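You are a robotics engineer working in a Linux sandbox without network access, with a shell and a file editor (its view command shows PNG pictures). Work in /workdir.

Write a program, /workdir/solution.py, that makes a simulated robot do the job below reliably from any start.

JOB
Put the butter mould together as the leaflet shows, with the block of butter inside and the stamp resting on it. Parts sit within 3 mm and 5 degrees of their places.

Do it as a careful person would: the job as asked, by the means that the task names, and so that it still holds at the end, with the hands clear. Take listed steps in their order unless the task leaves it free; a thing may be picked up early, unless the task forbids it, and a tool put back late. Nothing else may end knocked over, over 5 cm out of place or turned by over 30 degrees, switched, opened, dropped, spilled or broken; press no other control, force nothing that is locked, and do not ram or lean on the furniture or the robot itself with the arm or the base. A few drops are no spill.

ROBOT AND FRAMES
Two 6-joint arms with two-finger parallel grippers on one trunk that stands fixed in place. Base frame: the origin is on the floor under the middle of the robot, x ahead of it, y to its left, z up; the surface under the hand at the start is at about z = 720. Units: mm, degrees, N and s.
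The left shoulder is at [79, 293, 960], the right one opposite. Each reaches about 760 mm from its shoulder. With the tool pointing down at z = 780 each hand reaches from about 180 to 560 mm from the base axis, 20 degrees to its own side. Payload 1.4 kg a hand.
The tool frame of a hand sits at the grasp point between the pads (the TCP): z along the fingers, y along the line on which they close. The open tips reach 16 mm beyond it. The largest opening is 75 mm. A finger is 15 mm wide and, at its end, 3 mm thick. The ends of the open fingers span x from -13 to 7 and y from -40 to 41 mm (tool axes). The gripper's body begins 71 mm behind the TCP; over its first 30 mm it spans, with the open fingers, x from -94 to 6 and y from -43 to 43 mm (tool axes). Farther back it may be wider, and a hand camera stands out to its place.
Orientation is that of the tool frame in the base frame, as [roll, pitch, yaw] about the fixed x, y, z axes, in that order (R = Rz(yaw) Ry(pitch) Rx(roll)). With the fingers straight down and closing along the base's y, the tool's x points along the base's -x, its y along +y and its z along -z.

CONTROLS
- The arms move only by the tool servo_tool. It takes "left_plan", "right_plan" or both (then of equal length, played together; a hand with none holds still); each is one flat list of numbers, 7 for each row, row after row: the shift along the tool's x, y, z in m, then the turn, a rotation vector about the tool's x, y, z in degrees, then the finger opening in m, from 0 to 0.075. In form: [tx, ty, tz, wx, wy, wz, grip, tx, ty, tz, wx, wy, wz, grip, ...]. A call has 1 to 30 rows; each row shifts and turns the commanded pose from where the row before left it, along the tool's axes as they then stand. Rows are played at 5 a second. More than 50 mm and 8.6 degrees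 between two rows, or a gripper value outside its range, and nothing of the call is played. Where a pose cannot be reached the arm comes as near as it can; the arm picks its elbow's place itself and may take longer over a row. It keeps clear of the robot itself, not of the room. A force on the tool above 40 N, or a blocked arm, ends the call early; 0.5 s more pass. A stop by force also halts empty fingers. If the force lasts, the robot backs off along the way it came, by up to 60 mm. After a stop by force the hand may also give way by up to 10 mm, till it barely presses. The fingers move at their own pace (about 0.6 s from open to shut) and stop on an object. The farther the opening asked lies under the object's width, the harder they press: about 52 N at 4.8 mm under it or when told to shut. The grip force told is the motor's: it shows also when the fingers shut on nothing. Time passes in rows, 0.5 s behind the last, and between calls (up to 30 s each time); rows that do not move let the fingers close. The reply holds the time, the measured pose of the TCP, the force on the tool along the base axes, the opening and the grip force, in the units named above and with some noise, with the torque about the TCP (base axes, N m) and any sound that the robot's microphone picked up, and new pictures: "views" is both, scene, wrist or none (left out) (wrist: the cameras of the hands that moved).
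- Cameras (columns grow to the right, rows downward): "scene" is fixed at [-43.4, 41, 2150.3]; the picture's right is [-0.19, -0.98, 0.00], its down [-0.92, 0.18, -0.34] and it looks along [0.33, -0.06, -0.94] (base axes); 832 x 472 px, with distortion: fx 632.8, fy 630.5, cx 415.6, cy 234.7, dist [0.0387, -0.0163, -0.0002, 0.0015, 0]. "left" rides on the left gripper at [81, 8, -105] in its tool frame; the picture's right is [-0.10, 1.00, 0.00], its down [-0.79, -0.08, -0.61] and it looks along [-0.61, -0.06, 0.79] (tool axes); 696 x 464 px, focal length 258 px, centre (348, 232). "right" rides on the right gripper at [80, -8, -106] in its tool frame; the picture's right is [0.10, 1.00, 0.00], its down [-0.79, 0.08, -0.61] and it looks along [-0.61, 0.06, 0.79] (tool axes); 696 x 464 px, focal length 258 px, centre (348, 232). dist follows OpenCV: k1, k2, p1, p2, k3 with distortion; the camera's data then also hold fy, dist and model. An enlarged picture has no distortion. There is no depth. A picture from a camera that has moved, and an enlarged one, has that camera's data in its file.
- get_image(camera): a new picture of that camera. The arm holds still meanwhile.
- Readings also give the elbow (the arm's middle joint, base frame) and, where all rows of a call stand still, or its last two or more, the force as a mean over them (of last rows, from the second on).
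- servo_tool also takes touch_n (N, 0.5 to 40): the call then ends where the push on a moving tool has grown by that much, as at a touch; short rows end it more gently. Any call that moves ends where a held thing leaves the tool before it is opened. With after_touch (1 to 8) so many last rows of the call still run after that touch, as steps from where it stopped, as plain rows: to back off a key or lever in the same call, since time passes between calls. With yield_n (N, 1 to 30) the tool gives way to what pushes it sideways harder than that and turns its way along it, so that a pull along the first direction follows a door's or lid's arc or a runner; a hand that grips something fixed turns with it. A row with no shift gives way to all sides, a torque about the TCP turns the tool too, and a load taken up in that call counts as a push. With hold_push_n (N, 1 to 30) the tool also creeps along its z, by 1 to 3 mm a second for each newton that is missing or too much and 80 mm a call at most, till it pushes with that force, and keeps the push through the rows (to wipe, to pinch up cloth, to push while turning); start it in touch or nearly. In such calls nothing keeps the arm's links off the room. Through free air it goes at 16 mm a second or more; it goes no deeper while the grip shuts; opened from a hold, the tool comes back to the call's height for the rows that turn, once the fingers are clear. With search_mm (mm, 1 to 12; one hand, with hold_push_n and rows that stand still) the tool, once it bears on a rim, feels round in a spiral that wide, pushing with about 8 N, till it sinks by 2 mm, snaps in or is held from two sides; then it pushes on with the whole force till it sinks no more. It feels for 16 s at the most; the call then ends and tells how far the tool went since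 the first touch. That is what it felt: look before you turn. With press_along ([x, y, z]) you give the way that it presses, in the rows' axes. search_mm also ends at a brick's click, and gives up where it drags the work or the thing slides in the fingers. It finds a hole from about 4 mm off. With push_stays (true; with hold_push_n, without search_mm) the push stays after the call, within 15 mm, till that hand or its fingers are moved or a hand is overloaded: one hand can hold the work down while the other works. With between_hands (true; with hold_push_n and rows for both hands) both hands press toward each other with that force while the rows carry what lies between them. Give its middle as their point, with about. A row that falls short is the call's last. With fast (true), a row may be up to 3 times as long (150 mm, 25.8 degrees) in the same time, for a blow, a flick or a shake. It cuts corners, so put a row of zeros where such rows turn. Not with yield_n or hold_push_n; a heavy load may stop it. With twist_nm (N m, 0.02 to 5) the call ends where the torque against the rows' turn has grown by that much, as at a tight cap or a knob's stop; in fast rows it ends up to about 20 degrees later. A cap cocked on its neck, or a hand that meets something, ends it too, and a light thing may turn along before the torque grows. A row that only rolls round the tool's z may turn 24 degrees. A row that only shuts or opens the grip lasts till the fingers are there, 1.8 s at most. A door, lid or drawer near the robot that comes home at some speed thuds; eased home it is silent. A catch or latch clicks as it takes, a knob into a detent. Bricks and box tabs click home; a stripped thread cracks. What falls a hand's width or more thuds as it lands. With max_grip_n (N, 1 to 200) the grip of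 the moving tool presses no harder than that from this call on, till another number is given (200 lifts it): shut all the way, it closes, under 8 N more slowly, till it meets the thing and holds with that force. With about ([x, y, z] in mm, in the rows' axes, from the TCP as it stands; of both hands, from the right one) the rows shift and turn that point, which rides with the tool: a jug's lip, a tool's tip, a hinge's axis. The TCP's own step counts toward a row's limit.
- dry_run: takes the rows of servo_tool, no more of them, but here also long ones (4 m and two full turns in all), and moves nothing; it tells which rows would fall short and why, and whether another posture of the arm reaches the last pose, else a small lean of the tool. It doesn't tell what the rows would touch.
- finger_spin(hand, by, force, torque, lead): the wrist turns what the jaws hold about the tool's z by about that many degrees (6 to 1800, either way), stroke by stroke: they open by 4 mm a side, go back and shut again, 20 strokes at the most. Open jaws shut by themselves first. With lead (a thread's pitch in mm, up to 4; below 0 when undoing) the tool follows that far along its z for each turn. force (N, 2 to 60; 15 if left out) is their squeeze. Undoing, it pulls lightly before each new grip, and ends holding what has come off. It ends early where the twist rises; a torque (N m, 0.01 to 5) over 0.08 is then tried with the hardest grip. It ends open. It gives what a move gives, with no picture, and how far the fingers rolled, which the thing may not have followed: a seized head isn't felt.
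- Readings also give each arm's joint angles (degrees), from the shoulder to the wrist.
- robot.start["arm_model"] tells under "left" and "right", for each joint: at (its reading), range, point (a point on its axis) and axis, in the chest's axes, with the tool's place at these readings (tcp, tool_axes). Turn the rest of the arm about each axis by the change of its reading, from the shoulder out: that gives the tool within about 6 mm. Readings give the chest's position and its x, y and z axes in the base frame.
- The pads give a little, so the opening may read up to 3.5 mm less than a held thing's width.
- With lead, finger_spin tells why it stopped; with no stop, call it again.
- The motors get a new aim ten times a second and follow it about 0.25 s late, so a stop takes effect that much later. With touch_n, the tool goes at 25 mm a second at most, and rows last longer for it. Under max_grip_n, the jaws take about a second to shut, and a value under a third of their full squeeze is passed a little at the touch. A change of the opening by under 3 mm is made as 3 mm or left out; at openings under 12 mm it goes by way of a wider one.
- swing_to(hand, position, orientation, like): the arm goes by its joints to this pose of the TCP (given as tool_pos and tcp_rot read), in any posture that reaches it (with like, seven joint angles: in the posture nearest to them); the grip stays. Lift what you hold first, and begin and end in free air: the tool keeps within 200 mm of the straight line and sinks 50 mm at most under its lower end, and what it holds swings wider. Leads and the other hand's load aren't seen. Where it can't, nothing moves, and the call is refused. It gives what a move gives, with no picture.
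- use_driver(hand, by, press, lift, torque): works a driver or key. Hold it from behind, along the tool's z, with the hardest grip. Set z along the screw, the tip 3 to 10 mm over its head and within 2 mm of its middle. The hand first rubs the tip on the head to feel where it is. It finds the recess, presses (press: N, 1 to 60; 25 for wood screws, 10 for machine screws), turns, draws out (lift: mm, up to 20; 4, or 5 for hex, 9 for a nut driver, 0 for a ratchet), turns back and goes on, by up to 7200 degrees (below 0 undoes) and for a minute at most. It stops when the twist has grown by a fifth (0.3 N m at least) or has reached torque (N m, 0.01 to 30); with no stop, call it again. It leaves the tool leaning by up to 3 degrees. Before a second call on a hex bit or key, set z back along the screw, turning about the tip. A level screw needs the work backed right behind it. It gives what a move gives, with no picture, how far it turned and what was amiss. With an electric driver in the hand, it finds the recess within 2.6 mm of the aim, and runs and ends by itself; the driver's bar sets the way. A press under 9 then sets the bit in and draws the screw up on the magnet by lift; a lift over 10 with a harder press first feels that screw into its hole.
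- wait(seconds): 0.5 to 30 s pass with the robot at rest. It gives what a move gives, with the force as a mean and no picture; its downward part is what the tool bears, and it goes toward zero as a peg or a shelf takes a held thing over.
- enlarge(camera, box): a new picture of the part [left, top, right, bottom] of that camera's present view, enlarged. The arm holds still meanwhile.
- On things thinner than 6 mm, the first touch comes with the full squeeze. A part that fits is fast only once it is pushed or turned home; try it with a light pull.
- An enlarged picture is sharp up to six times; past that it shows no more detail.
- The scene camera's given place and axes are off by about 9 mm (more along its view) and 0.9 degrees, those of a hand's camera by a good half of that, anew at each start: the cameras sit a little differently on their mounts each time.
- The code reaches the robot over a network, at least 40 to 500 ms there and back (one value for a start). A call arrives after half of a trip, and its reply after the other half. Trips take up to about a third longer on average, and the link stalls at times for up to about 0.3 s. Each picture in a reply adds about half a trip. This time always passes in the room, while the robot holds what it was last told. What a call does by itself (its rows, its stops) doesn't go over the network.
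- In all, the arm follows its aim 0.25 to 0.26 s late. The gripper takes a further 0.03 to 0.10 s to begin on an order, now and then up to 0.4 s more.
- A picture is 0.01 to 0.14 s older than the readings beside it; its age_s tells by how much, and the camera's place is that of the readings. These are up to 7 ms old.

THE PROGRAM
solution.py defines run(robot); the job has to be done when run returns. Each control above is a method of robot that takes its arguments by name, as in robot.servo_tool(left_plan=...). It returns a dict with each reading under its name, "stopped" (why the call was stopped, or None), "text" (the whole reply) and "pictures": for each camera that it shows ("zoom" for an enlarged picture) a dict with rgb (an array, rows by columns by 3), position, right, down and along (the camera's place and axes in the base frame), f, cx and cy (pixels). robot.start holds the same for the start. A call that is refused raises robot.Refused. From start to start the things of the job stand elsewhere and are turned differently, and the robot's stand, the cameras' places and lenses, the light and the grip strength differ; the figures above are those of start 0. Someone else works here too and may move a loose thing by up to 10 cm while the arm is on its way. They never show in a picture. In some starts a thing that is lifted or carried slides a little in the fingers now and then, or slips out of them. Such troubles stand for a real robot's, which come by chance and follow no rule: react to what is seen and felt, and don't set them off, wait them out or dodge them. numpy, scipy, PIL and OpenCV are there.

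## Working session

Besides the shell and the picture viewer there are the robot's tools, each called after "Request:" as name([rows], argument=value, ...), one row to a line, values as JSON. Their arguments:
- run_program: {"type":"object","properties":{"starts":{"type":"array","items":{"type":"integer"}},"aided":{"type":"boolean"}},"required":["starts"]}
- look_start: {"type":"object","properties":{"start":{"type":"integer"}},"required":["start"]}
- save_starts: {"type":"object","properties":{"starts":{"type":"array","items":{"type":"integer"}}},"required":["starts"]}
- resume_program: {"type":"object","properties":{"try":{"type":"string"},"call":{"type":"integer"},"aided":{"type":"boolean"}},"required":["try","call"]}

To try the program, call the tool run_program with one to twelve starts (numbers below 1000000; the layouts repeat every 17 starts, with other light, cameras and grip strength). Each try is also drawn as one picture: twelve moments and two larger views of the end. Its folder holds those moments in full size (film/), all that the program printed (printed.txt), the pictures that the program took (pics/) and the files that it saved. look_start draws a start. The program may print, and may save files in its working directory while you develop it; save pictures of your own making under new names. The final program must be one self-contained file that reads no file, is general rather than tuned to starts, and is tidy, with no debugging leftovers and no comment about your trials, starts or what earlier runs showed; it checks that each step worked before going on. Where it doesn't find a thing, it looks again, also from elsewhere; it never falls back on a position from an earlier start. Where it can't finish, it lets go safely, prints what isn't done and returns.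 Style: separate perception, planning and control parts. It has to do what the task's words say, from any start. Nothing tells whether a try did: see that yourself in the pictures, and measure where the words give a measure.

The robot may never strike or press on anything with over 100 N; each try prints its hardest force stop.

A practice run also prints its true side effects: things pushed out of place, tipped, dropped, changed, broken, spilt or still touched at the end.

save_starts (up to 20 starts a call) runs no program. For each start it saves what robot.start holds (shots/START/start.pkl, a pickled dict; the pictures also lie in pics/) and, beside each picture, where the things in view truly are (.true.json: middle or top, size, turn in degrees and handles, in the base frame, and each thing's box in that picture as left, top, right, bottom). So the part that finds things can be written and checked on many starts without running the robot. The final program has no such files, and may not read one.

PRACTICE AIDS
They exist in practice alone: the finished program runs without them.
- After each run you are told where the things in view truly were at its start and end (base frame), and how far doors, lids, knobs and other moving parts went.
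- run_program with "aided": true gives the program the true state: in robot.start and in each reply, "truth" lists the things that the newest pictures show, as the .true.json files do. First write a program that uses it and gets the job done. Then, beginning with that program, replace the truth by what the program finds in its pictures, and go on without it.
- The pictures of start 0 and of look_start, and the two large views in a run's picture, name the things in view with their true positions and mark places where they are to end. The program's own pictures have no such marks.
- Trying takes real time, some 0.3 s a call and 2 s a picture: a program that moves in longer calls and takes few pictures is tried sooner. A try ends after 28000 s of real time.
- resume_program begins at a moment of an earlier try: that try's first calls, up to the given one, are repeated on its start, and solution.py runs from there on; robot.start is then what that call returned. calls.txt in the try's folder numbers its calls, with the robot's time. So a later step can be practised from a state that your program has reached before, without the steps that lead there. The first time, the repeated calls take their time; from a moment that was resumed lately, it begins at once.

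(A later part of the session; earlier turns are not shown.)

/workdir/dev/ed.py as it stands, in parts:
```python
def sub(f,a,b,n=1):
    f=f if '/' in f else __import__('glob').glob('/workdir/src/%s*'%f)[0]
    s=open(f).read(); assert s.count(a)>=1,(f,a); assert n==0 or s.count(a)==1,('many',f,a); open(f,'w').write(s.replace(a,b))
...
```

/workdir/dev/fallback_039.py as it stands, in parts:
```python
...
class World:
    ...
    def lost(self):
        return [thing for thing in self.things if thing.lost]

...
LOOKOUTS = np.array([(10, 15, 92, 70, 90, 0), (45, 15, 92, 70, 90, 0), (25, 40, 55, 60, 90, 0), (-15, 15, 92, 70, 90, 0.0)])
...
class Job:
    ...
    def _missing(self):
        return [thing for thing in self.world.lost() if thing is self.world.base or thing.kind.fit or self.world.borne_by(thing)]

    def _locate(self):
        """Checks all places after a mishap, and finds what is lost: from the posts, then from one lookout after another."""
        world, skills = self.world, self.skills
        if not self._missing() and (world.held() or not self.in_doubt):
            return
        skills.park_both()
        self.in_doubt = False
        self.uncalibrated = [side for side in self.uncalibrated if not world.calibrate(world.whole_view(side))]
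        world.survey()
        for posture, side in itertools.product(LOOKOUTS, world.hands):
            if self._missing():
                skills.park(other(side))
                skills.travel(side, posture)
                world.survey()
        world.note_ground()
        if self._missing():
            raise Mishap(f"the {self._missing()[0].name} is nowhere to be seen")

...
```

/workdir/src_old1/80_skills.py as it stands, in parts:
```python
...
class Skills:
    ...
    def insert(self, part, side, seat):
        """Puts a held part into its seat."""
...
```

```bash
cd /workdir && cat src/70_arm.py && cat src/80_skills.py
```

```text
# ----------------------------------------------------------------------------
# Control
# ----------------------------------------------------------------------------

class Drag:
    """How far an arm's joints rest from their aims: each droops, and trails by its friction. Both are learnt."""

    USUAL_FRICTION = np.array([0.32, 1.55, 0.9, 0.8, 0.7, 0.7])
    SCATTER = np.array([0.08, 0.15, 0.25, 0.3, 0.12, 0.12])
    SAG = np.array([0.1, 0.25, 0.3, 0.7, 0.7, 0.4])

    def __init__(self):
        self.state = np.c_[np.zeros(6), self.USUAL_FRICTION]
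        self.covariance = np.c_[self.SAG, 0.25 * self.USUAL_FRICTION][:, None] ** 2 * np.eye(2)

    @staticmethod
    def _terms(joints, direction):
        """What droop and friction count for; the shoulder's friction grows as the arm leans out."""
        load = np.array([1, 0.75 + 0.65 * math.sin(math.radians(joints[1])), 1, 1, 1, 1])
        return np.c_[np.ones(6), direction * load]

    def aim(self, joints, direction=0):
        """The aims that bring the joints to some angles, if they get there moving in these directions."""
        return joints + (self.state * self._terms(joints, direction)).sum(axis=1)

    def doubt(self, amount):
        """Allows for a change of posture or load."""
        self.covariance += (amount * np.c_[self.SAG, 0.1 * self.USUAL_FRICTION])[:, None] ** 2 * np.eye(2)

    def learn(self, joints, direction, aim, roughness):
        """Takes in where the joints came to rest for some aims; direction 0 tells nothing."""
        terms = self._terms(joints, direction) * (direction != 0)[:, None]
        shared = (self.covariance @ terms[..., None])[..., 0]
        gain = shared / ((terms * shared).sum(axis=1) + (roughness * self.SCATTER) ** 2)[:, None]
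        self.state = self.state + gain * np.clip(aim - self.aim(joints, direction), -2, 2)[:, None]
        self.covariance = self.covariance - gain[..., None] * shared[:, None]


class Arm:
    """Drives one arm by its joints, leading each by as much as it drags."""

    LEAST_STEP = np.array([0.06, 0.12, 0.15, 0.15, 0.12, 0.15])

    def __init__(self, robot, side):
        self.robot, self.side, self.linkage, self.drag = robot, side, Linkage(side), Drag()
        self.read(robot.start)
        self.aim, self.direction, self.adrift, self.opening = self.joints.copy(), np.zeros(6), True, FULL_OPENING

    def read(self, reply):
        """Takes the readings of a reply; the tool's pose sharpens the rounded joint angles."""
        joints = np.delete(reply[f"{self.side}_joint angles"], 2)
        rotation = Rotation.from_euler("xyz", reply[f"{self.side}_tcp_rot"], degrees=True).as_matrix()
        miss = to_twist(inverse(self.linkage.forward(joints)) @ pose(rotation, reply[f"{self.side}_tool_pos"]))
        weights = np.array([0.3, 0.3, 0.3, 1, 1, 1])
        system = np.vstack([self.linkage.jacobian(joints) * weights[:, None], np.eye(6)])
        self.joints = joints + np.linalg.lstsq(system, np.r_[miss * weights, np.zeros(6)], rcond=None)[0]
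        self.width, self.reply = reply[f"{self.side}_grip_width"], reply

    def _steps(self, start, end, speed):
        """Aims from `start` to `end`, a row apart."""
        count = 1
        while True:
            aims = np.linspace(start, end, count + 1)
            tools = self.linkage.forward(aims)
            longest = max((np.array(list(map(offset, tools, tools[1:]))) / (speed, 7.5)).max(),
                          np.abs(end - start).max() / count / max(0.2 * speed, 1.0))
            if longest <= 1:
                return list(aims[1:])
            count = max(count + 1, math.ceil(count * longest))

    def _play(self, aims, **options):
        """Sends the aims as rows; tells whether all of them were played."""
        for first in range(0, len(aims), 30):
            batch = aims[first:first + 30]
            tools = self.linkage.forward([self.aim] + batch)
            rows = [np.r_[to_twist(step) * (1e-3, 1e-3, 1e-3, 1, 1, 1), self.opening * 1e-3]
                    for step in inverse(tools[:-1]) @ tools[1:]]
            self.read(self.robot.servo_tool(**{f"{self.side}_plan": np.ravel(rows).tolist()}, **options))
            self.aim = batch[-1]
            if self.reply["stopped"] or any("out of reach" in key for key in self.reply):
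                self.aim, self.direction, self.adrift = self.drag.aim(self.joints), np.zeros(6), True
                self.drag.doubt(3)
                return False
        return True

    def follow(self, path, speed=30.0, free=True):
        """Moves through joint targets at `speed` mm a row. A move through free air teaches how the joints drag."""
        aims, here, moved, direction = [self.aim], self.joints, np.zeros(6), self.direction
        for target in np.clip(path, self.linkage.LOW + 1, self.linkage.HIGH - 1.5):
            moving = np.abs(target - here) > self.LEAST_STEP
            moved = np.where(moving, np.where(moved * (target - here) > 0, moved, 0) + target - here, moved)
            turning, direction = moving & (np.sign(moved) != direction), np.where(moving, np.sign(moved), direction)
            if turning.any():
                aims += self._steps(aims[-1], np.where(turning, self.drag.aim(here, 0.7 * direction), aims[-1]), 45)
            still = np.clip(aims[-1], self.drag.aim(here, -1), self.drag.aim(here, 1))
            aims += self._steps(aims[-1], np.where(moving, self.drag.aim(target, direction), still), speed)
            here = np.where(moving, target, here)
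        self.drag.doubt(0.08 + 0.02 * np.abs(here - self.joints).max())
        start, self.direction, done = self.joints, direction, self._play(aims[1:] + aims[-1:])
        if done and free:
            stirred, short = direction * (self.joints - start) > 0.05, direction * (here - self.joints) > 0
            telling = (np.abs(moved) > 2 * self.LEAST_STEP) & (stirred | short)
            self.drag.learn(self.joints, direction * telling, self.aim, 1 + (speed / 15) ** 2)
        return done

    def relax(self):
        """Stops pushing against whatever the tool bears on."""
        self.direction = np.zeros(6)
        return self._play(self._steps(self.aim, self.drag.aim(self.joints), 6))

    def anchor(self):
        """Sends the aim as an absolute pose; at the start and after a stop the robot's own may differ from it."""
        tool = self.linkage.forward(self.aim)
        angles = Rotation.from_matrix(tool[:3, :3]).as_euler("xyz", degrees=True)
        self.read(self.robot.swing_to(hand=self.side, position=tool[:3, 3].tolist(), orientation=angles.tolist(),
                                      like=np.insert(self.aim, 2, 0).tolist()))
        self.adrift, self.direction, self.drag = False, np.zeros(6), Drag()

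    def grip(self, opening, force):
        """Sets the fingers, and waits until they have come to rest."""
        self.opening = opening
        self.drag.doubt(0.7)
        for _ in range(4):
            before = self.width
            self._play([self.aim] * 3, max_grip_n=force)
            if abs(self.width - opening) < 1.5 or abs(self.width - before) < 1.0:
                return
class Mishap(Exception):
    """A step did not go as planned."""


class Surprise(Mishap):
    """A step was given up because things are not as its plan took them to be."""


class Skills:
    """What the hands can do, each step with its check."""

    ATTEMPTS = 5        # to get a part into its seat with one hold
    STRONG = 200.0      # no limit on the grip
    SHOVE_FORCE = 1.0   # about what it takes to slide a part

    def __init__(self, robot):
        self.arms = {side: Arm(robot, side) for side in ("left", "right")}
        self.world = World(robot, self.arms)
        self.router, self.planner, self.held_width = Router(self.world), Planner(self.world), 0.0

    # Moving

    def _follow(self, side, path, speed=30.0, free=True):
        arm, hand = self.arms[side], self.world.hands[side]
        done = arm.follow(np.array(path) - hand.link.value, speed, free)
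        self.world.follow_arm(arm, not free)
        for load in self.world.borne_by(hand):
            if hand.width < 0.6 * self.held_width:
                self.world.lose(load)
                raise Mishap(f"the {load.name} left the fingers")
        if not done:
            raise Mishap(f"the {side} arm was stopped: {arm.reply['stopped'] or 'out of reach'}")

    def travel(self, side, goal):
        path = self.router.route(side, goal)
        if path is None:
            raise Mishap(f"the {side} arm has no free way")
        self._follow(side, path)

    def _travel_to(self, side, tool):
        self.travel(side, self.router.within_reach(side, tool))

    def park(self, side):
        arm = self.arms[side]
        if np.abs(self.world.hands[side].joints - POST).max() > 8:
            self.travel(side, POST)
        if arm.adrift:
            arm.anchor()
            self.world.follow_arm(arm, False)

    def park_both(self):
        for hand in sorted(self.world.hands.values(), key=lambda hand: len(self.world.borne_by(hand))):
            self.park(hand.name)

    def _glide(self, side, tools, speed=8.0, free=False):
        """Moves the tool on straight lines through some poses."""
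        tools, dense = [self.world.hands[side].pose] + list(tools), []
        for start, end in zip(tools, tools[1:]):
            count = 1 + int(np.linalg.norm(end[:3, 3] - start[:3, 3]) / 25)
            dense += [between(start, end, (step + 1) / count) for step in range(count)]
        self._follow(side, self.router.within_reach(side, np.array(dense)), speed, free)

    def _settle(self, side, tool, point, tolerance, free=True, lift=10.0):
        """Comes down to a pose from just above, again until a point on the tool is within tolerance."""
        hand, bias = self.world.hands[side], np.zeros(3)
        wanted = apply(hand.linkage.forward(self.router.within_reach(side, tool)), point)
        for again in range(5):
            path = self.router.within_reach(side, shift(*-bias) @ shift(z=(lift, 0)) @ tool)
            if again:
                self._follow(side, path[:1], 5)
            self._follow(side, path, 5, free)
            miss = (apply(hand.pose, point) - wanted) * (1, 1, 0.6 * free)
            if np.linalg.norm(miss) < tolerance:
                return
            bias += 0.0 if free else 0.5 * miss

    def _grip(self, side, opening, force=STRONG):
        self.arms[side].grip(float(opening), force)
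        self.world.follow_arm(self.arms[side], False)

    def _open(self, hand, opening, force):
        """Opens the fingers. Where they spread against something, they come off it and go a little higher."""
        for _ in range(3):
            self._grip(hand.name, opening)
            if hand.width > opening - 2:
                return
            self._grip(hand.name, max(hand.width - 3, 0), force)
            self._glide(hand.name, [shift(z=4) @ hand.pose], 5)

    def rise(self, side):
        """Takes a hand, with whatever it holds, clear of the trunk and straight up from the work."""
        hand, clear = self.world.hands[side], self.router.off_trunk(side)
        if not self.world.borne_by(hand) and hand.width < 6:
            self._grip(side, 10)
        if clear[2, 3] < TABLE + 160:
            self._glide(side, shift(z=(0, TABLE + 170 - clear[2, 3])) @ clear)

    # Looking

    def _see(self, side, thing):
        """Brings the belief about a thing up to date; a thing that is not found near its place is lost."""
        world, place, held = self.world, thing.root.pose, thing is self.world.held()
        for camera, factor, enough in ((side, 0, world.SURE_FIT), (side, 12, world.GOOD_FIT),
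                                       (other(side), 5, world.GOOD_FIT if held else world.SURE_FIT)):
            world.loosen(thing.root, factor)
            support = world.look(camera, world.family(thing))[thing] or 0
            if not held and offset(thing.root.pose, place)[0] > 20:
                world.lose(thing.root)
                raise Surprise(f"the {thing.root.name} has moved")
            if support > enough:
                return
        if not held:
            world.lose(thing)
        raise Surprise(f"the {thing.name} is not where it was")

    def _see_mould(self, side, part, seat):
        """Looks at a part and the mould with both hands' cameras; gives the part's supports."""
        world, base = self.world, self.world.base
        things = list(dict.fromkeys(world.family(base) + [part]))
        focus = np.vstack([part.corners, apply(base.pose @ seat, part.shape.corners)])
        looks = [world.look(other(side), things, np.vstack([focus, base.corners])), world.look(side, things, focus)]
        if max(look[base] or 0 for look in looks) < world.GOOD_FIT:
            self._see(side, base)
        else:
            self._check_mould([one for one in world.borne_by(base) if one is not part], looks)
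        return [look[part] for look in looks if look[part] is not None]

    def _check_mould(self, parts, looks):
        """Makes sure that some parts, as far as they show, are still in their seats. In doubt, all cameras look again."""
        world = self.world

        def unseen():
            return [part for part in parts
                    if max((look[part] for look in looks if look[part] is not None), default=1) < world.GOOD_FIT]

        if unseen() or not looks:
            world.jostle(world.base, 2)
            looks = looks + [world.look(camera, world.family(world.base)) for camera in world.cameras]
        for part in unseen():
            world.lose(part)
        if unseen():
            raise Mishap(f"the {unseen()[0].name} is not in its seat")

    def _see_held(self, side, part, seat, doubt):
        """Looks at a held part and the mould, both of which may have shifted."""
        self.world.loosen(part, doubt)
        self.world.jostle(self.world.base, doubt)
        if max(self._see_mould(side, part, seat), default=1) < self.world.SURE_FIT:
            self._see(side, part)

    def inspect(self):
        """Takes the hands away and looks the mould over."""
        self.park_both()
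        self.world.jostle(self.world.base, 2)
        self._see("left", self.world.base)
        self._check_mould(self.world.borne_by(self.world.base), [])

    # Taking and letting go

    def _reach_for(self, carry, opening):
        """Brings an open hand down to its pose on a thing, by sight; gives the twist by which it is off."""
        world, thing, side = self.world, carry.thing, carry.side
        hand, planned = world.hands[side], thing.pose

        def tool(share=0.0):
            return hover(thing.pose @ carry.taken, share)

        def see():
            self._see(side, thing)
            if (offset(thing.pose, planned) > (30, 15)).any():
                raise Surprise(f"the {thing.name} lies otherwise than thought")

        if thing is not world.held():
            self.park(other(side))
        self._grip(side, opening)
        self._travel_to(side, tool(1))
        world.jostle(thing, 3)
        if thing.handled and thing.kind.reversible and thing.parent is None:
            world.confirm(thing, [side, other(side)])
        see()
        self._glide(side, [tool(0.5)], 12, free=True)
        see()
        for tolerance in (3.5, 4.5, 6):
            self._settle(side, tool(0.38), PAD, np.clip(0.3 * (hand.width - carry.width), 1.4, 2.0))
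            self._glide(side, [tool()], 6)
            see()
            found = to_twist(inverse(tool()) @ hand.pose)
            if math.hypot(0.7 * found[0], found[2]) < tolerance:
                return found
            self._glide(side, [tool(0.38)], 6)
        raise Mishap(f"the fingers did not get down to the {thing.name}")

    def shove(self, carry):
        """Pushes a part along with the fingertips; it then has to be found anew."""
        part, hand, move = carry.thing, self.world.hands[carry.side], carry.place @ inverse(carry.thing.pose)
        self._reach_for(carry, carry.width)
        tool, force, part.handled = part.pose @ carry.taken, self.SHOVE_FORCE * move[:3, 3] / np.linalg.norm(move[:3, 3]), True
        path = self.router.within_reach(hand.name, slide_path(tool, move @ tool))
        self.world.lose(part)
        self._follow(hand.name, [joints + hand.linkage.give(joints, TIP, force) for joints in path], 6, free=False)
        self._glide(hand.name, [hover(hand.pose)])

    def take(self, carry):
        """Closes a hand on a thing; a part is then lifted clear, or left by the other hand if that has it."""
        world, thing, side, giver = self.world, carry.thing, carry.side, carry.thing.parent
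        hand, opening = world.hands[side], min(carry.width + thing.kind.play, FULL_OPENING)
        found = self._reach_for(carry, opening)
        self._grip(side, 0, thing.kind.force)
        if not -5 < hand.width - carry.width < 3:
            self._grip(side, opening)
            raise Mishap(f"the fingers did not close on the {thing.name}")
        self.held_width, bearers = hand.width, {one.root for one in world.touching(thing)}
        world.put(thing, hand, inverse(carry.held @ from_twist(found * (1, 0, 1, 0, 1, 0))), thing.kind.hold, 2)
        if not thing.kind.fit:
            return
        if isinstance(giver, Hand):
            self._grip(giver.name, FULL_OPENING)
            self._glide(giver.name, [giver.pose @ shift(z=-60)])
        else:
            self._glide(side, [shift(z=self.planner.lift(thing)) @ hand.pose], 6)
        for bearer in bearers:
            world.jostle(bearer, 2)
        self._see(side, thing)

    def let_go(self, thing, parent=None):
        """Opens the hand that holds a thing and backs it off. The thing is then borne by `parent`, or by the table."""
        world, hand = self.world, thing.parent
        if not (parent and thing.kind.fit.drop):
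            self.arms[hand.name].relax()
        self._open(hand, release_opening(hand.width + 2), thing.kind.force)
        if parent:
            world.put(thing, parent, inverse(parent.pose) @ thing.pose, LEANING, 2)
        else:
            world.put(thing, None, lying_pose(thing.kind, thing.pose), LYING, 4)
        self._glide(hand.name, [shift(z=22) @ hand.pose @ shift(z=-25)])

    # Putting down

    def deliver(self, carry):
        """Brings a held thing to its seat, to the other hand or to its place on the table."""
        if carry.seat is not None:
            return self._insert(carry.thing, carry.side, carry.seat)
        thing, side = carry.thing, carry.side
        if carry.sequel:
            self.park(other(side))
            self._travel_to(side, carry.place @ inverse(thing.link.value))
            self.take(carry.sequel)
            return self.deliver(carry.sequel)
        if thing.kind.fit:
            self._travel_to(side, shift(z=Planner.LIFT + 10) @ carry.place @ inverse(thing.link.value))
            self.world.loosen(thing, 2)
            self.world.look(side, [thing] + self.world.known_near(thing))
            self._glide(side, shift(z=(8, -5)) @ carry.place @ inverse(thing.link.value), 5)
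        else:
            self._glide(side, slide_path(thing.pose, carry.place) @ inverse(thing.link.value))
        self.let_go(thing)
        self._see(side, thing)

    def set_down(self, part):
        """Lowers a part onto whatever is under it, and lets it go."""
        hand, depths = part.parent, np.arange(2, 500, 2)
        balls = np.vstack([placed_balls(part.pose, part.shape.balls), hand_balls(hand.pose, hand.width)])
        gaps = clearance(placed_balls(shift(z=-depths), balls), [TABLE_SOLID] + self.world.solids([part]))
        self._glide(hand.name, [shift(z=-depths[np.argmax(gaps < 0)]) @ hand.pose])
        self.let_go(part)

    def _tool_for(self, part, place):
        """The tool's pose that brings a held part to a place in the base's frame."""
        return self.world.base.pose @ place @ inverse(part.link.value)

    def _height(self, part, seat, pick=max):
        """How far the corners of a part lie above where they would in a seat: at the most, or at the least."""
        return pick(apply(inverse(seat) @ inverse(self.world.base.pose) @ part.pose, part.shape.corners)[:, 2]
                    - part.shape.corners[:, 2])

    def _insert(self, part, side, seat):
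        world, fit = self.world, part.kind.fit
        self.park(other(side))
        self._travel_to(side, self._tool_for(part, shift(z=fit.rim + 32) @ seat))
        for attempt in range(self.ATTEMPTS):
            self._see_held(side, part, seat, 2.5)
            ways = self.planner.entries(part, seat)
            if not ways:
                break
            landing, *steps = ways[attempt % len(ways)][1]
            self._land(part, side, seat, landing)
            self._feel_along(part, side, seat, steps)
            if self._push_home(part, side, seat) and self._centre(part, side, seat):
                self.let_go(part, world.base)
                return self._check_seated(part, side, seat)
            self._glide(side, [shift(z=fit.rim + 22 - self._height(part, seat, min)) @ world.hands[side].pose], 6)
        raise Mishap(f"the {part.name} does not go in as it is held")

    def _land(self, part, side, seat, step):
        """Sets a part's leading corner lightly into the gap that it is to enter."""
        for height in (13, 0, 0, 0):
            self._settle(side, self._tool_for(part, shift(z=height) @ step.place), apply(part.link.value, step.point),
                         2.0 if height else 1.0, free=height > 0)
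            self._see_held(side, part, seat, 0.3)
            miss = apply(inverse(self.world.base.pose) @ part.pose, step.point) - apply(step.place, step.point)
            if not height and np.linalg.norm(miss * (1, 1, 0.15)) < 1.5:
                return

    def _feel_along(self, part, side, seat, steps):
        """Takes a part through some steps in which it bears on the mould, and then looks where both have got to."""
        linkage, axes, path = part.parent.linkage, self.world.base.pose[:3, :3], []
        for step in steps:
            joints = self.router.within_reach(side, self._tool_for(part, step.place))
            path.append(joints + linkage.give(joints, apply(part.link.value, step.point), axes @ step.force))
        self._follow(side, path, 5, free=False)
        self._see_held(side, part, seat, 2.0)

    def _push_home(self, part, side, seat):
        """Lowers a part that has entered the mould, rocking it where it sticks; tells whether it got there."""
        fit, last = part.kind.fit, self.planner.release_height(part, seat)
        height, stalls, stuck = self._height(part, seat), 0, False
        while height > 1.1 * last + 2.5:
            if height > fit.rim - 3.5 or stalls > 2:
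                return False
            self._feel_along(part, side, seat, lowering_steps(fit, seat, height, last, stuck))
            before, height = height, self._height(part, seat)
            stuck = height > before - 3
            stalls += stuck
        return True

    def _centre(self, part, side, seat):
        """Brings a part that has room to spare over the middle of its seat; tells whether it may be let go there."""
        fit, last = part.kind.fit, self.planner.release_height(part, seat)
        for tolerance in (1.2, 1.5, 1.8, 2.1) if fit.drop else ():
            x, y, height = apply(inverse(self.world.base.pose @ seat), part.pose[:3, 3])
            if math.hypot(x, y) < tolerance and height > last - 5:
                break
            self._settle(side, self._tool_for(part, shift(z=last) @ seat), part.link.value[:3, 3], tolerance,
                         lift=min(fit.rim - last - 4, 10))
            self._see_held(side, part, seat, 0.3)
        return self._push_home(part, side, seat)

    def _check_seated(self, part, side, seat):
        """Makes sure that a released part lies in its seat; otherwise notes where it does lie."""
        world, released = self.world, shift(z=-part.kind.fit.drop) @ part.link.value
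        world.jostle(world.base, 1.5)
        world.put_in_seat(part, seat)
        if np.mean(self._see_mould(side, part, seat) or 0) > world.SURE_FIT:
            return
        world.put(part, world.base, released, LEANING, 3)
        seen = max(self._see_mould(side, part, seat), default=0) > world.GOOD_FIT
        if seen and is_seated(part.link.value, seat):
            return world.put_in_seat(part, seat)
        if not seen:
            world.lose(part)
        raise Mishap(f"the {part.name} is not in its seat")
```

```bash
cd /workdir && cat src/26_parts.py && cat dev/t_grip4.py && grep -n -i "butter" dev/fallback_039.py | head -30; cat dev/ed.py; cat dev/resume.sh; cat dev/harness.py
```

```text
# Each material's colours from full light to deep shade, where the table looks like TABLE_COLOUR, and their scatter.
Material = collections.namedtuple("Material", "shades scatter")
TABLE_COLOUR = (160, 134, 104)
TABLE_TOP = Material(((185, 157, 124), TABLE_COLOUR, (120, 97, 70)), 3.5)
PALE_WOOD = Material(((265, 220, 165), (225, 182, 132), (180, 138, 85), (110, 78, 36)), 6)
RACK_WOOD = Material(((205, 165, 116), (159, 124, 80), (106, 76, 34), (70, 45, 10)), 5)
ORANGE_WOOD = Material(((230, 170, 116), (160, 102, 42), (115, 68, 15), (80, 44, 5)), 7)
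DARK_WOOD = Material(((135, 100, 86), (105, 66, 40), (81, 45, 12), (52, 27, 4)), 7)
RED = Material(((220, 100, 90), (150, 55, 42), (80, 16, 4)), 14)
YELLOW = Material(((278, 258, 180), (235, 215, 130), (200, 180, 80), (150, 124, 44)), 10)
WHITE = Material(((290, 285, 272), (225, 215, 200), (175, 167, 155)), 7)
BROWN_INK = Material(((200, 150, 90), (140, 80, 35), (100, 35, 20)), 14)
MATERIALS = (TABLE_TOP, PALE_WOOD, RACK_WOOD, ORANGE_WOOD, DARK_WOOD, RED, YELLOW, WHITE, BROWN_INK)

Grasps = collections.namedtuple("Grasps", "tools width cost")
PITCHES = range(-60, 61, 10)
ROLL_SHARES = np.array([0, -0.5, 0.5, -1, 1])
ROLL_COSTS = 1.5 * ROLL_SHARES ** 2


def pinches(spots, roll=0.0, rest=np.eye(4)):
    """Tool poses in a part's frame, for spots (x, y, z, yaw, width, cost) where the pads meet it as it lies at `rest`.

    A pitch leans the hand within the pads' plane. Each grasp has a row of rolls, which lean it across; the part follows
    the pads as they shut, so it is always held as by the first of the row.
    """
    rows = np.array([spot + way for spot in spots for way in itertools.product((0, 180), PITCHES)], float)
    x, y, z, yaw, width, cost, flip, pitch = rows.T
    upright, lean = inverse(rest) @ shift(x, y, z) @ turn("z", yaw + flip) @ DOWN, turn("y", pitch) @ shift(*-PAD)
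    return Grasps(upright[:, None] @ turn("x", roll * ROLL_SHARES if roll else [0]) @ lean[:, None], width, cost + (pitch / 30) ** 2)


def rail_pinches(spots):
    """Grasps on a rack, with the tips halfway down its rails. It stays flat on the table, so each roll is a grasp of its own."""
    grasps = pinches(spots, 9)
    tools = grasps.tools.reshape(-1, 1, 4, 4)
    return Grasps(shift(z=(RACK_FLOOR + RACK_TOP) / 2 - tip_height(tools, 0.0)) @ tools,
                  np.repeat(grasps.width, len(ROLL_SHARES)), np.add.outer(grasps.cost, ROLL_COSTS).ravel())


def joined(*sets):
    return Grasps(*map(np.concatenate, zip(*sets)))


@dataclasses.dataclass(eq=False)
class Fit:
    """How a part goes into the mould. Poses are in the base's frame."""

    seats: tuple                # its places; each lists the poses that are as good as one another
    slack: tuple                # how loosely it sits there (mm, degrees)
    rim: float                  # how far above its seat it first meets the mould
    corner: tuple               # the corner of its underside that goes in first
    entry: tuple                # rows of that corner's offset, the part's pitch, roll and yaw, and the corner's push (N);
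                                # offsets and pushes count outward and upward
    press: float = 4.0          # the force that presses it home
    stride: float = 26.0        # how far it is lowered between two looks
    drop: float = 0.0           # where the seat is too wide to guide it: about how far above that it is centred and let go


@dataclasses.dataclass(eq=False)
class Kind:
    """A sort of thing. Its frame lies in the middle of its underside, with x along its length."""

    name: str
    shape: Shape
    material: Material
    grasps: Grasps = None
    fit: Fit = None
    rests: tuple = (np.eye(4),)     # the ways in which it can lie on the table
    sway: float = 0.0               # how far it may lean across as it is let go, and still sink upright
    play: float = 24.0              # how much wider than the part the fingers open to take it
    force: float = 200.0            # the most that they may squeeze it
    soft: bool = False              # whether it gives in the grip
    hold: tuple = (1, 0.3, 1, 0.4, 1, 0.4)      # how loosely it sits between the pads (mm, degrees)
    twins: tuple = ()               # the axes and angles of turns after which it looks almost the same
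    reversible: bool = False        # whether it is the same upside down
    marks: tuple = ()               # another material, and the boxes where it shows


def frame_boxes(outer, inner, heights):
    """Four walls round a rectangular opening."""
    return ([box(outer[0], (sign * inner[1] / 2, sign * outer[1] / 2), heights) for sign in (1, -1)]
            + [box((sign * inner[0] / 2, sign * outer[0] / 2), outer[1], heights) for sign in (1, -1)])


def rack_shape(length, width, spacing, gap):
    rails = [box(length, (centre + sign * gap, centre + sign * (gap + 7)), (0, RACK_TOP))
             for centre in (spacing, -spacing) for sign in (1, -1)]
    return Shape([box(length, width, (0, RACK_FLOOR))] + rails)


def drum(radius, heights):
    """Boxes that together are about round."""
    return [box(2 * radius * math.cos(angle), 2 * radius * math.sin(angle), heights) for angle in np.radians(range(15, 90, 15))]


def both_ways(seat):
    return seat, seat @ turn("z", 180)


def on_side(width, height):
    return tuple(shift(0, -sign * height / 2, width / 2) @ turn("x", -sign * 90) for sign in (1, -1))


def on_end(length, height):
    return tuple(shift(-sign * height / 2, 0, length / 2) @ turn("y", sign * 90) for sign in (1, -1))


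RACK_FLOOR, RACK_TOP, SLOT_FLOOR, BASE_TOP = 8.0, 24.0, 12.0, 22.0
STAMP_ON_SIDE = both_ways(shift(0, -20, 27.7) @ turn("x", -105))

BASE = Kind(
    "base",
    Shape([box(230, 140, (0, SLOT_FLOOR)), box(230, 54, (0, BASE_TOP))] + frame_boxes((230, 140), (161, 80), (0, BASE_TOP))),
    PALE_WOOD,
    pinches([(x, y, 25, 0, width, (x / 50) ** 2 + abs(y) / 30) for x in (-60, -30, 0, 30, 60)
             for y, width in ((0, 54), (55, 30), (-55, 30))]),
    play=9.0)
SIDE_BOARD = Kind(
    "side board",
    Shape([box(131.6, (-1, 6), (0, 70)), box(93, 12, (0, 70))]
          + [box((sign * 57.5, sign * end), 12, (0, height)) for sign in (1, -1) for end, height in ((65.8, 70), (80, 54))]),
    ORANGE_WOOD,
    joined(pinches([(sign * x, 0, z, 0, 12, (x / 45) ** 2) for x, z in ((20, 55), (36, 55), (55, 55), (68, 44))
                    for sign in (1, -1)] + [(0, 0, 55, 0, 12, 0)], 6),
           *(pinches([(x, apply(rest, (0, 0, width / 2))[1], z, 0, width, (x / 55) ** 2 + (z - 11) / 4) for z in (11, 16)
                      for x, width in ((-78, 54), (-48, 70), (0, 70), (48, 70), (78, 54))], 10, rest) for rest in on_side(12, 70))),
    Fit(seats=tuple((turn("z", yaw) @ shift(0, 33.5, SLOT_FLOOR),) for yaw in (0, 180)),
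        slack=(0.35, 0.35, 0.15, 1.0, 0.1, 0.15), rim=10.0, corner=(80, 6),
        entry=(((-6, -3.5, 6), (4, 11, 0), (0, 0, 0)),
               ((-6, 0, 5.5), (4, 11, 0), (0, 3, -1.2)),
               ((-5, 0, 2), (4, 3, 0), (0, 1.5, -3)),
               ((0, 0, 1), (4, 0, 0), (3.5, 0, -1.5)),
               ((0, 0, 0), (0, 0, 0), (0, 0, -5)))),
    rests=(np.eye(4), *on_side(12, 70), *on_end(160, 54)), twins=(("x", 180), ("y", 180), ("z", 180)))
END_BOARD = Kind(
    "end board",
    Shape([box(64, 10, (0, 60))], spacing=3.0),
    DARK_WOOD,
    joined(pinches([(x, 0, z, 0, 10, (x / 12) ** 2 + (z - 46) / 8) for x in (-8, -4, 0, 4, 8) for z in (46, 53)], 6),
           *(pinches([(0, 0, z, yaw, width, (z - 10) / 4) for yaw, width in ((90, 64), (0, 60)) for z in (10, 15.5)], 10, rest)
             for rest in on_side(10, 60))),
    Fit(seats=tuple(both_ways(shift(x, 0, BASE_TOP) @ turn("z", 90)) for x in (52, -52)),
        slack=(0.5, 0.5, 0.15, 0.4, 0.2, 0.4), rim=60.0, corner=(32, 5),
        entry=(((-1.3, -3, 56), (8, 12, 0), (0, 0, 0)),
               ((0, 0, 56), (8, 12, 0), (0, 2.5, -1.2)),
               ((0.5, 0, 55), (8, 3, 0), (0, 1.2, -1.5)),
               ((1, 0, 53), (4, 0, 0), (0, 0, -1)),
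               ((1, 0, 53), (1, 0, 3), (0, 0, -1)),
               ((1, 0, 53), (1, 0, -3), (0, 0, -1)),
               ((-1, 0, 50), (0, 0, 3), (0, 0, -1)),
               ((0, 0, 48), (0, 0, 0), (0, 0, -1)))),
    rests=(np.eye(4), *on_side(10, 60), *on_end(64, 60)), twins=(("y", 90),), reversible=True)
HOOP = Kind(
    "hoop",
    Shape(frame_boxes((158, 104), (134.5, 80.5), (0, 16))),
    RED,
    pinches([(x, y, z, 90, 11.75, (y / 12) ** 2 + (z - 14) / 4) for x in (73.1, -73.1) for y in (-8, 0, 8) for z in (14, 17)]
            + [(x, y, 14, 0, 11.75, abs(x) / 40) for x in (-40, 0, 40) for y in (46.1, -46.1)], 14),
    Fit(seats=(both_ways(shift(z=SLOT_FLOOR + 54)),), slack=(1.0, 0.7, 0.2, 0.2, 0.2, 0.4), rim=16.0, corner=(67.25, 40.25),
        entry=(((3, 3.5, 11), (2, 5, 0), (0, 0, 0)),
               ((-1, -0.5, 10), (2, 5, 0), (-2, -2.5, -0.7)),
               ((-1, -0.5, 8), (1, 3, 1.2), (-1, -2, -2)),
               ((-1, -0.5, 8), (1, 3, -1.2), (-1, -2, -2)),
               ((0, 0, 2), (0, 0, 0), (0, 0, -3)))),
    play=18.0, reversible=True)
BUTTER = Kind(
    "butter",
    Shape([box(88, 50, (0, 46))], radius=3.0, spacing=3.0),
    YELLOW,
    joined(pinches([(0, 0, 45, 0, 50, 0)]),
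           *(pinches([(0, 0, 35, 0, 46, 1)], rest=rest) for rest in on_side(50, 46)),
           *(pinches([(0, 0, 70, 0, 50, 2), (0, 0, 70, 90, 46, 2)], rest=rest) for rest in on_end(88, 46))),
    Fit(seats=(both_ways(shift(z=BASE_TOP)),), slack=(1.8, 1.5, 0.5, 0.5, 0.5, 1.5), rim=60.0, corner=(0, 0),
        entry=(((0, 0, 58), (0, 0, 0), (0, 0, 0)),
               ((0, 0, 51), (0, 0, 0), (0, 0, 0))), press=0.0, stride=12.0, drop=28.0),
    rests=(np.eye(4), *on_side(50, 46), *on_end(88, 46)), play=25.0, force=8.0, soft=True,
    hold=(1.2, 0.3, 1.2, 0.5, 3, 0.5), twins=(("x", 90),), reversible=True)
STAMP = Kind(
    "stamp",
    Shape([box(91, 52, (0, 10))], bulk=[box(24, 24, (10, 58)), box(16, 30, (10, 58)), box(30, 16, (10, 58))], spacing=3.0),
    PALE_WOOD,
    joined(pinches([(0, 0, 48, yaw, 30, 0) for yaw in range(0, 180, 15)]),
           *(pinches([(*apply(rest, (0, 0, 46)), 90, 30, 1)], rest=rest) for rest in STAMP_ON_SIDE)),
    Fit(seats=(both_ways(shift(z=BASE_TOP + 46)),), slack=(1.0, 1.0, 0.8, 0.6, 0.6, 1.0), rim=14.0, corner=(45.5, 26),
        entry=(((-2, -2, 10), (3, 5, 0), (0, 0, 0)),
               ((1, 1, 9), (3, 5, 0), (1.5, 1.5, -0.5)),
               ((0.5, 0.5, 6), (0, 0, 0), (0.5, 0.5, -0.5)),
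               ((0, 0, 4), (0, 0, 0), (0, 0, 0))), press=0.5, drop=4.0),
    rests=(np.eye(4), *STAMP_ON_SIDE), sway=25.0, play=28.0, hold=(1, 0.3, 1, 0.4, 1, 1),
    marks=(DARK_WOOD, [box(20, 20, (26, 56))]))
LONG_RACK = Kind("long rack", rack_shape(130, 124, 40, 7), RACK_WOOD,
                 rail_pinches([(x, y, 0, 0, 28, (x / 50) ** 2) for x in (-45, -22, 0, 22, 45) for y in (40, -40)]),
                 play=14.0, force=15.0)
SHORT_RACK = Kind("short rack", rack_shape(80, 104, 30, 6), RACK_WOOD,
                  rail_pinches([(x, y, 0, 0, 26, (x / 30) ** 2) for x in (-22, 0, 22) for y in (30, -30)]),
                  play=14.0, force=15.0)
SLAB = Kind("slab", Shape([box(140, 100, (0, 10))]), WHITE)
LEAFLET = Kind("leaflet", Shape([box(420, (0, 2), (0, 305))], bulk=[box(400, (4, 110), (80, 140))], spacing=8.0), WHITE,
               rests=(turn("x", -30),),
               marks=(BROWN_INK, [box((x - 24, x + 24), (0, 1), (z - 12, z + 12))
                                  for x, z in ((-151, 192), (-51, 202), (50, 78), (152, 66))]))
PAIL = np.array(drum(70, (0, 70)) + drum(98, (70, 150)))
PAIL_RIM = 78.0, 140.0      # its radius and its height

RACKS = {LONG_RACK: (SIDE_BOARD, 40), SHORT_RACK: (END_BOARD, 30)}
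STEPS = (SIDE_BOARD, END_BOARD, HOOP, BUTTER, STAMP)
def run(robot):
    job=Job(Spy(robot)); job._step_back(); job._locate(); w,P,S=job.world,job.planner,job.skills
    b=w.all(BUTTER)[0]
    for _ in range(3):
        takes=P._takes(b)
        side=min(takes,key=lambda s:takes[s].cost.min()); h=takes[side]; i=h.cost.argmin()
        c=Carry(0,b,side,h.taken[i],h.held[i],h.width[i]); arm=S.arms[side]
        try: S._reach_for(c,75); break
        except Mishap as e: job._step_back(); job._locate()
    out=open('trials.txt','w',buffering=1); F=[]; stops=[0]
    def note():
        stops[0]+=bool(arm.reply['stopped']); return '%.1f/%.1f%s'%(arm.width,arm.reply[side+'_grasp_force'],'!' if arm.reply['stopped'] else '')
    def rows(op,f=200,n=3):
        arm.opening=op; arm._play([arm.aim]*n,max_grip_n=f); return note()
    home=w.hands[side].pose; rng=np.random.default_rng(1)
    for k in range(TRIALS):
        if k%4==2 or arm.adrift:
            try:
                if arm.adrift: S._glide(side,[shift(z=60)@home],20); arm.anchor(); S._glide(side,[shift(z=30)@home],8,True)
                S._glide(side,[home@shift(y=rng.uniform(-3,3))@turn('z',rng.uniform(-3,3))@turn('x',rng.uniform(-2,2))],6)
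            except (Mishap,robot.Refused): pass
        w0=arm.width; ask=w0-round(w0-47.75)+0.4; o=[rows(ask)]; F.append(arm.reply[side+'_grasp_force'])
        if k%8==1: o.append(rows(ask,n=30))
        bad=F[-1]<1.0 or arm.width<45
        print(w0,'%.1f'%ask,*o,file=out); rows(75,200,1)
        if bad: break
    print('trials',k+1,'BROKEN' if bad else 'ok','F',np.percentile(F,[0,10,50,90,100]),'stops',stops[0]); S.rise(side)
501:BUTTER = Kind(
502:    "butter",
539:STEPS = (SIDE_BOARD, END_BOARD, HOOP, BUTTER, STAMP)
1113:        for kind in (BASE, LONG_RACK, SHORT_RACK, HOOP, LEAFLET, BUTTER, STAMP, SLAB):
1340:                yield source, place, LEANING if thing.kind in (BUTTER, LEAFLET) else LYING
1341:        elif thing.kind is BUTTER and not self.base.lost:
1342:            yield pictures[0], self.base.pose @ BUTTER.fit.seats[0][0], 0.3 * LYING
2062:    LEAST_SQUEEZE = 1.6     # N: enough to carry the butter
def sub(f,a,b,n=1):
    f=f if '/' in f else __import__('glob').glob('/workdir/src/%s*'%f)[0]
    s=open(f).read(); assert s.count(a)>=1,(f,a); assert n==0 or s.count(a)==1,('many',f,a); open(f,'w').write(s.replace(a,b))
def cut(f,a,b,new):
    """replace from a up to (not including) b"""
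    f=f if '/' in f else __import__('glob').glob('/workdir/src/%s*'%f)[0]
    s=open(f).read(); i=s.index(a); j=s.index(b,i) if b else len(s); open(f,'w').write(s[:i]+new+s[j:])
#!/bin/bash
# dev/resume.sh runs/NNN/state_XXX.pkl [extra files]
f=$1; shift
echo "RESUME='$(base64 -w0 $f)'" > /tmp/resume_data.py
python3 /workdir/dev/build.py dev/harness.py /tmp/resume_data.py "$@"
import pickle,time,os,traceback
np.set_printoptions(precision=1,suppress=True,linewidth=200)
LOG=open('log.txt','w',buffering=1); COUNT=[0]; CALLS=[0]; STATE={'t':0,'truth':{}}
def log(*a): print('[%d %.0fs]'%(CALLS[0],STATE['t']),*a,file=LOG)
NAMES={'base':'butter mould base','side board':'grooved side board','end board':'dark end board','hoop':'mould hoop','butter':'block of cold butter','stamp':'butter stamp','slab':'butter slab','long rack':'long board rack','short rack':'short board rack'}
SHORT={'base':'B','side board':'S','end board':'E','hoop':'H','butter':'Bu','stamp':'St','slab':'Sl','long rack':'LR','short rack':'SR','leaflet':'Lf'}
class Spy:
    def __init__(s,r): s._r=r; s.start=r.start; s.Refused=r.Refused
    def __getattr__(s,n):
        f=getattr(s._r,n)
        def g(**k):
            if CALLS[0]>=globals().get('MAXCALLS',700): raise Enough()
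            CALLS[0]+=1; out=f(**k); STATE['t']=out.get('time_s',STATE['t'])
            if out.get('truth'): new={t['name'] for t in out['truth']}; STATE['truth']=list(out['truth'])+[t for t in STATE['truth'] if t['name'] not in new]
            if out.get('stopped') or any('out of reach' in x for x in out): log('STOP',n,out.get('stopped'),[(x,out[x]) for x in out if 'reach' in x])
            snd=[(x,out[x]) for x in out if 'sound' in x or 'heard' in x or 'micro' in x]
            if snd: log('SOUND',snd)
            return out
        return g
def truth_error(w,th):
    T=[t for t in STATE['truth'] if t['name']==NAMES.get(th.name)]; B=[t for t in STATE['truth'] if t['name']==NAMES['base']]
    if not T: return ''
    mid=lambda x:apply(x.pose,(x.shape.corners.min(0)+x.shape.corners.max(0))/2)
    c=mid(th); t=min(T,key=lambda t:np.linalg.norm(c-t['centre'])); e=c-t['centre']
    if B and th is not w.base and not w.base.lost and np.linalg.norm(c-mid(w.base))<170: return '<%.0f,%.0f,%.0f>'%tuple(e-(mid(w.base)-B[0]['centre']))
    return '(%.0f,%.0f,%.0f)'%tuple(e)
def overlay(world,view,bodies,text):
    im=np.clip(view.image,0,255).astype(np.uint8)[...,::-1].copy(); bodies=[b for b in bodies if not b.root.lost]
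    if bodies:
        for u in EdgeSamples(world.belief,view,bodies,world.occluders(view.camera)).pixel: cv2.circle(im,tuple(np.int32(u*16)),12,(255,255,0),-1,cv2.LINE_AA,4)
    cv2.rectangle(im,(0,0),(8*len(text),18),(0,0,0),-1); cv2.putText(im,text,(4,14),0,0.45,(255,255,255),1)
    cv2.imwrite('ov_%03d.jpg'%COUNT[0],im,[cv2.IMWRITE_JPEG_QUALITY,80])
def wrap(cls,name,before=None,after=None):
    f=getattr(cls,name)
    def g(self,*a,**k):
        if before: before(self,*a,**k)
        try: r=f(self,*a,**k)
        except Mishap as e:
            if not getattr(e,'logged',0): e.logged=1; log('MISHAP',e,'in',name)
            raise
        if after: after(self,r,*a,**k)
        return r
    setattr(cls,name,g)
import io,zlib,base64
def known_objects():
    table={}
    for n,v in list(globals().items()):
        if isinstance(v,type) and v.__module__==World.__module__ or n in('Carry','Holds'): table['c:'+n]=v
        if isinstance(v,Kind):
            table['k:'+v.name]=v; table['s:'+v.name]=v.shape
            if v.fit:
                for i,seat in enumerate(v.fit.seats):
                    for j,p in enumerate(seat): table['p:%s:%d:%d'%(v.name,i,j)]=p
    return table
def dumps(obj,keep=None):
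    ids={id(v):k for k,v in known_objects().items()}
    class P(pickle.Pickler):
        def persistent_id(s,o):
            if isinstance(o,Spy): return 'robot'
            if isinstance(o,np.ndarray) and o.ndim==3 and o.size>200000:
                return ('img',cv2.imencode('.png',np.clip(o+.5,0,255).astype(np.uint8))[1].tobytes()) if any(o is k for k in (keep if isinstance(keep,list) else [keep])) else 'none'
            return ids.get(id(o))
    b=io.BytesIO(); P(b,4).dump(obj); return zlib.compress(b.getvalue(),1)
def loads(data,robot=None):
    table=dict(known_objects(),robot=robot,none=None)
    class U(pickle.Unpickler):
        def persistent_load(s,k): return cv2.imdecode(np.frombuffer(k[1],np.uint8),1).astype(np.float32) if isinstance(k,tuple) else table[k]
    return U(io.BytesIO(zlib.decompress(data))).load()
DUMPS=[0]
def before_fit(self,view,bodies): STATE['before']=self.belief.save()
def after_fit(self,sup,view,bodies):
    if globals().get('DUMPALL') or DUMPS[0]<30 and any(v is not None and v<0.68 and (b.seat is None or v<0.5) for b,v in sup.items()):
        DUMPS[0]+=1; now=self.belief.save(); self.belief.restore(STATE['before'])
        open('fit_%03d.pkl'%(COUNT[0]+1),'wb').write(dumps((self,view,bodies,STATE['truth']),view.image)); self.belief.restore(now)
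    COUNT[0]+=1; s=' '.join('%s=%s'%(SHORT[b.name],'-' if v is None else '%.2f'%v) for b,v in sup.items())
    overlay(self,view,bodies,f'{COUNT[0]} {view.camera} {s}')
    log('   look',COUNT[0],view.camera[0],s,' '.join(SHORT[b.name]+truth_error(self,b) for b in (bodies[:1]+bodies[1:][-1:]) if truth_error(self,b)))
wrap(World,'fit',before=before_fit,after=after_fit)
wrap(World,'find',after=lambda s,r,th,*a:log(' find',th.name,r,th.pose[:3,3] if r else '','%.0f tilt %.0f'%(heading(th.pose),tilt(th.pose)) if r else '',truth_error(s,th) if r else ''))
wrap(World,'colour_views',after=lambda s,r,c:STATE.update(pics=r))
def after_survey(self,r):
    log(' pail',[f[0][:2,3] for f in self.fixtures])
    for p in STATE['pics']: COUNT[0]+=1; overlay(self,p.view,self.known(),f'{COUNT[0]} survey {p.view.camera}')
    log(' survey',COUNT[0],'lost',[t.name for t in self.lost()])
wrap(World,'survey',after=after_survey)
wrap(World,'_check_grooves',before=lambda s,v,b:STATE.update(votes=b.groove_votes,ev=groove_evidence(v,b.pose,s.occluders(v.camera,[b]))),after=lambda s,r,v,b:b.seat is None and log('     grooves',v.camera[0],s.things.index(b),'%.1f %+.1f'%(STATE['votes'],STATE['ev'])))
wrap(World,'calibrate',after=lambda s,r,v:log('calibrate',v.camera,r))
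def show(c):
    if c is None or c.thing is None: return str(c and 'NO WAY')
    return '%s %s cost %.1f %s %s'%(c.thing.name,c.side,c.cost,'' if c.taken is None else to_twist(c.taken@DOWN),'SEAT %s'%c.seat[:2,3] if c.seat is not None else '%s %s %s %s'%('SHOVE' if c.held is None else 'TABLE',c.place[:2,3],offset(c.place,c.thing.pose),'xyz'[np.abs(c.place[2,:3]).argmax()]))+(' THEN '+show(c.sequel) if c.sequel else '')
wrap(Planner,'next_carry',after=lambda s,r:log('=== PLAN',show(r)))
wrap(Planner,'onward',after=lambda s,r,*a,**k:log('=== ONWARD',show(r)))
wrap(Skills,'take',after=lambda s,r,c:log(' taken, width',s.held_width,'N',s.arms[c.side].reply[c.side+'_grasp_force'],'in hand',to_twist(c.held@c.thing.link.value)))
def rel(s,r,side,part,seat): log('  REL',to_twist(inverse(seat)@inverse(s.world.base.pose)@part.pose),'base',s.world.base.pose[:2,3],'%.1f'%heading(s.world.base.pose))
wrap(Skills,'_see_mould',after=rel)
for n in ('_land','_feel_along','let_go','_check_seated','rise','deliver','_centre'): wrap(Skills,n,before=lambda s,*a,n=n,**k:log(' >',n))
wrap(Skills,'_push_home',after=lambda s,r,*a:log(' > push_home',r))
wrap(Skills,'_check_seated',after=lambda s,r,p,*a:log(' SEATED',p.name))
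wrap(Skills,'travel'); wrap(Job,'_advance',before=lambda s:open('state_%03d.pkl'%CALLS[0],'wb').write(dumps((s,CALLS[0],COUNT[0]))))
MOVES=[]
def before_follow(s,path,speed=30.0,free=True,**k): MOVES.append(dict(side=s.side,path=np.array(path),speed=speed,free=free,q0=s.joints.copy(),aim0=s.aim.copy(),droop=s.drag.state.T.ravel().copy(),dir0=s.direction.copy()))
def after_follow(s,r,*a,**k): MOVES[-1].update(call=CALLS[0],q=s.joints.copy(),aim=s.aim.copy(),dir=s.direction.copy(),done=r,force=s.reply[s.side+'_contact_force'],torque=s.reply[s.side+'_ft_torque'],width=s.width,by=[f.name for f in traceback.extract_stack() if f.name not in('g','_follow','after_follow')][-2:])
wrap(Arm,'follow',before=before_follow,after=after_follow)
def before_find(self,thing,pictures,*a):
    STATE['trials']=[]
    if thing.handled and len(pictures)>1 and STATE.setdefault('finds',0)<14:
        STATE['finds']+=1; open('find_%03d.pkl'%CALLS[0],'wb').write(dumps((self,thing,[p.view for p in pictures],STATE['truth']),[p.view.image for p in pictures]))
wrap(World,'find',before=before_find,after=lambda s,r,th,*a:th.handled and log('     ratings',' '.join(STATE['trials'])))
wrap(World,'_try_place',after=lambda s,r,th,src,pl,fr,p:STATE['trials'].append('%s%s%.0f'%('T' if fr[3]==2 else '',src.view.camera[0],100*r)))
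class Enough(BaseException): pass
_run=run
def run(robot):
    t=time.time()
    try:
        if 'RESUME' in globals():
            job,CALLS[0],COUNT[0]=loads(base64.b64decode(RESUME),Spy(robot)); job.mishaps.clear(); job.world.__dict__.setdefault('fixtures',[]); job.run()
        else: _run(Spy(robot))
    except Enough: print('ENOUGH')
    except Exception: log(traceback.format_exc()); print('CRASH',traceback.format_exc()[-600:])
    try:
        B=[t for t in STATE['truth'] if t['name']==NAMES['base']][0]; F=inverse(shift(*B['centre'][:2])@turn('z',B['yaw']))
        log('FINAL',*['%s%s%.0f'%(SHORT[k],apply(F,t['centre']),(t['yaw']-B['yaw']+90)%360-90) for k in ('side board','end board','hoop','butter','stamp') for t in STATE['truth'] if t['name']==NAMES[k]])
    except Exception: pass
    pickle.dump(MOVES,open('moves.pkl','wb')); log('END real %.0f s cpu %.0f s'%(time.time()-t,time.process_time()))
```

```bash
cd /workdir && python3 - <<'E'
import sys; sys.path.insert(0,'dev')
from ed import *
sub('90','''        for posture, side in itertools.product(LOOKOUTS, world.hands):
            if world.lost() if posture is LOOKOUTS[0] else self._missing():
''','''        for (rank, posture), side in itertools.product(enumerate(LOOKOUTS), world.hands):
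            if self._missing() or rank == 0 and world.lost():
''')
E
grep -n "def grip" -A28 dev/fallback_039.py | head -60; grep -n "LEAST_SQUEEZE" -B12 -A12 dev/fallback_039.py | sed -n 30,90p; sed -n 501,515p dev/fallback_039.py
```

```text
2038:    def grip(self, opening, force):
2039-        """Sets the fingers, and waits until they have come to rest."""
2040-        self.opening = opening
2041-        self.drag.doubt(0.7)
2042-        for _ in range(4):
2043-            before = self.width
2044-            self._play([self.aim] * 3, max_grip_n=force)
2045-            if abs(self.width - opening) < 1.5 or abs(self.width - before) < 1.0:
2046-                return
2047-
2048-
2049-class Mishap(Exception):
2050-    """A step did not go as planned."""
2051-
2052-
2053-class Surprise(Mishap):
2054-    """A step was given up because things are not as its plan took them to be."""
2055-
2056-
2057-class Skills:
2058-    """What the hands can do, each step with its check."""
2059-
2060-    ATTEMPTS = 5        # to get a part into its seat with one hold
2061-    STRONG = 200.0      # no limit on the grip
2062-    LEAST_SQUEEZE = 1.6     # N: enough to carry the butter
2063-    BITES = (1.55, 2.55, 3.55, 4.55)    # how far under a soft thing's width the fingers are sent, one try after another
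2064-
2065-    def __init__(self, robot):
2066-        self.arms = {side: Arm(robot, side) for side in ("left", "right")}
2079-                raise Mishap(f"the {load.name} left the fingers")
2080-        if not done:
2081-            raise Mishap(f"the {side} arm was stopped: {arm.reply['stopped'] or 'out of reach'}")
2082-
2083-    def travel(self, side, goal):
2084-        path = self.router.route(side, goal)
2085-        if path is None:
2086-            raise Mishap(f"the {side} arm has no free way")
2087-        self._follow(side, path)
2088-
2089-    def _travel_to(self, side, tool):
--
2123-                return
2124-            bias += 0.0 if free else 0.5 * miss
2125-
2126-    def _grip(self, side, opening, force=STRONG):
2127-        self.arms[side].grip(float(opening), force)
2128-        self.world.follow_arm(self.arms[side], False)
2129-
2130-    def _close(self, side, kind, width):
2131-        """Shuts the fingers on a thing, on a soft one just far enough to hold it; tells whether they have it."""
2132-        arm = self.arms[side]
2133-        for opening in width - np.array(self.BITES) if kind.soft else [0]:
2134-            self._grip(side, opening, kind.force)
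2135:            if abs(arm.width - width + 1) < 4 and arm.squeeze > self.LEAST_SQUEEZE:
2136-                return True
2137-            self._grip(side, min(width + kind.play, FULL_OPENING))
2138-        return False
2139-
2140-    def _open(self, hand, opening, force):
2141-        """Opens the fingers. Where they spread against something, they come off it and go a little higher."""
2142-        for _ in range(3):
2143-            self._grip(hand.name, opening)
2144-            if hand.width > opening - 2:
2145-                return
2146-            self._grip(hand.name, max(hand.width - 3, 0), force)
2147-            self._glide(hand.name, [shift(z=4) @ hand.pose], 5)
BUTTER = Kind(
    "butter",
    Shape([box(88, 50, (0, 46))], radius=3.0, spacing=3.0),
    YELLOW,
    joined(pinches([(0, 0, 45, 0, 50, 0)]),
           *(pinches([(0, 0, 35, 0, 46, 1)], rest=rest) for rest in on_side(50, 46)),
           *(pinches([(0, 0, 70, 0, 50, 2), (0, 0, 70, 90, 46, 2)], rest=rest) for rest in on_end(88, 46))),
    Fit(seats=(both_ways(shift(z=BASE_TOP)),), slack=(1.8, 1.5, 0.5, 0.5, 0.5, 1.5), rim=60.0, corner=(0, 0),
        entry=(((0, 0, 58), (0, 0, 0), (0, 0, 0)),
               ((0, 0, 51), (0, 0, 0), (0, 0, 0))), press=0.0, stride=12.0, drop=28.0, roomy=True),
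    rests=(np.eye(4), *on_side(50, 46), *on_end(88, 46)), play=25.0, soft=True,
    hold=(1.2, 0.3, 1.2, 0.5, 3, 0.5), twins=(("x", 90),), reversible=True)
STAMP = Kind(
    "stamp",
    Shape([box(91, 52, (0, 10))], bulk=[box(24, 24, (10, 58)), box(16, 30, (10, 58)), box(30, 16, (10, 58))], spacing=3.0),
```

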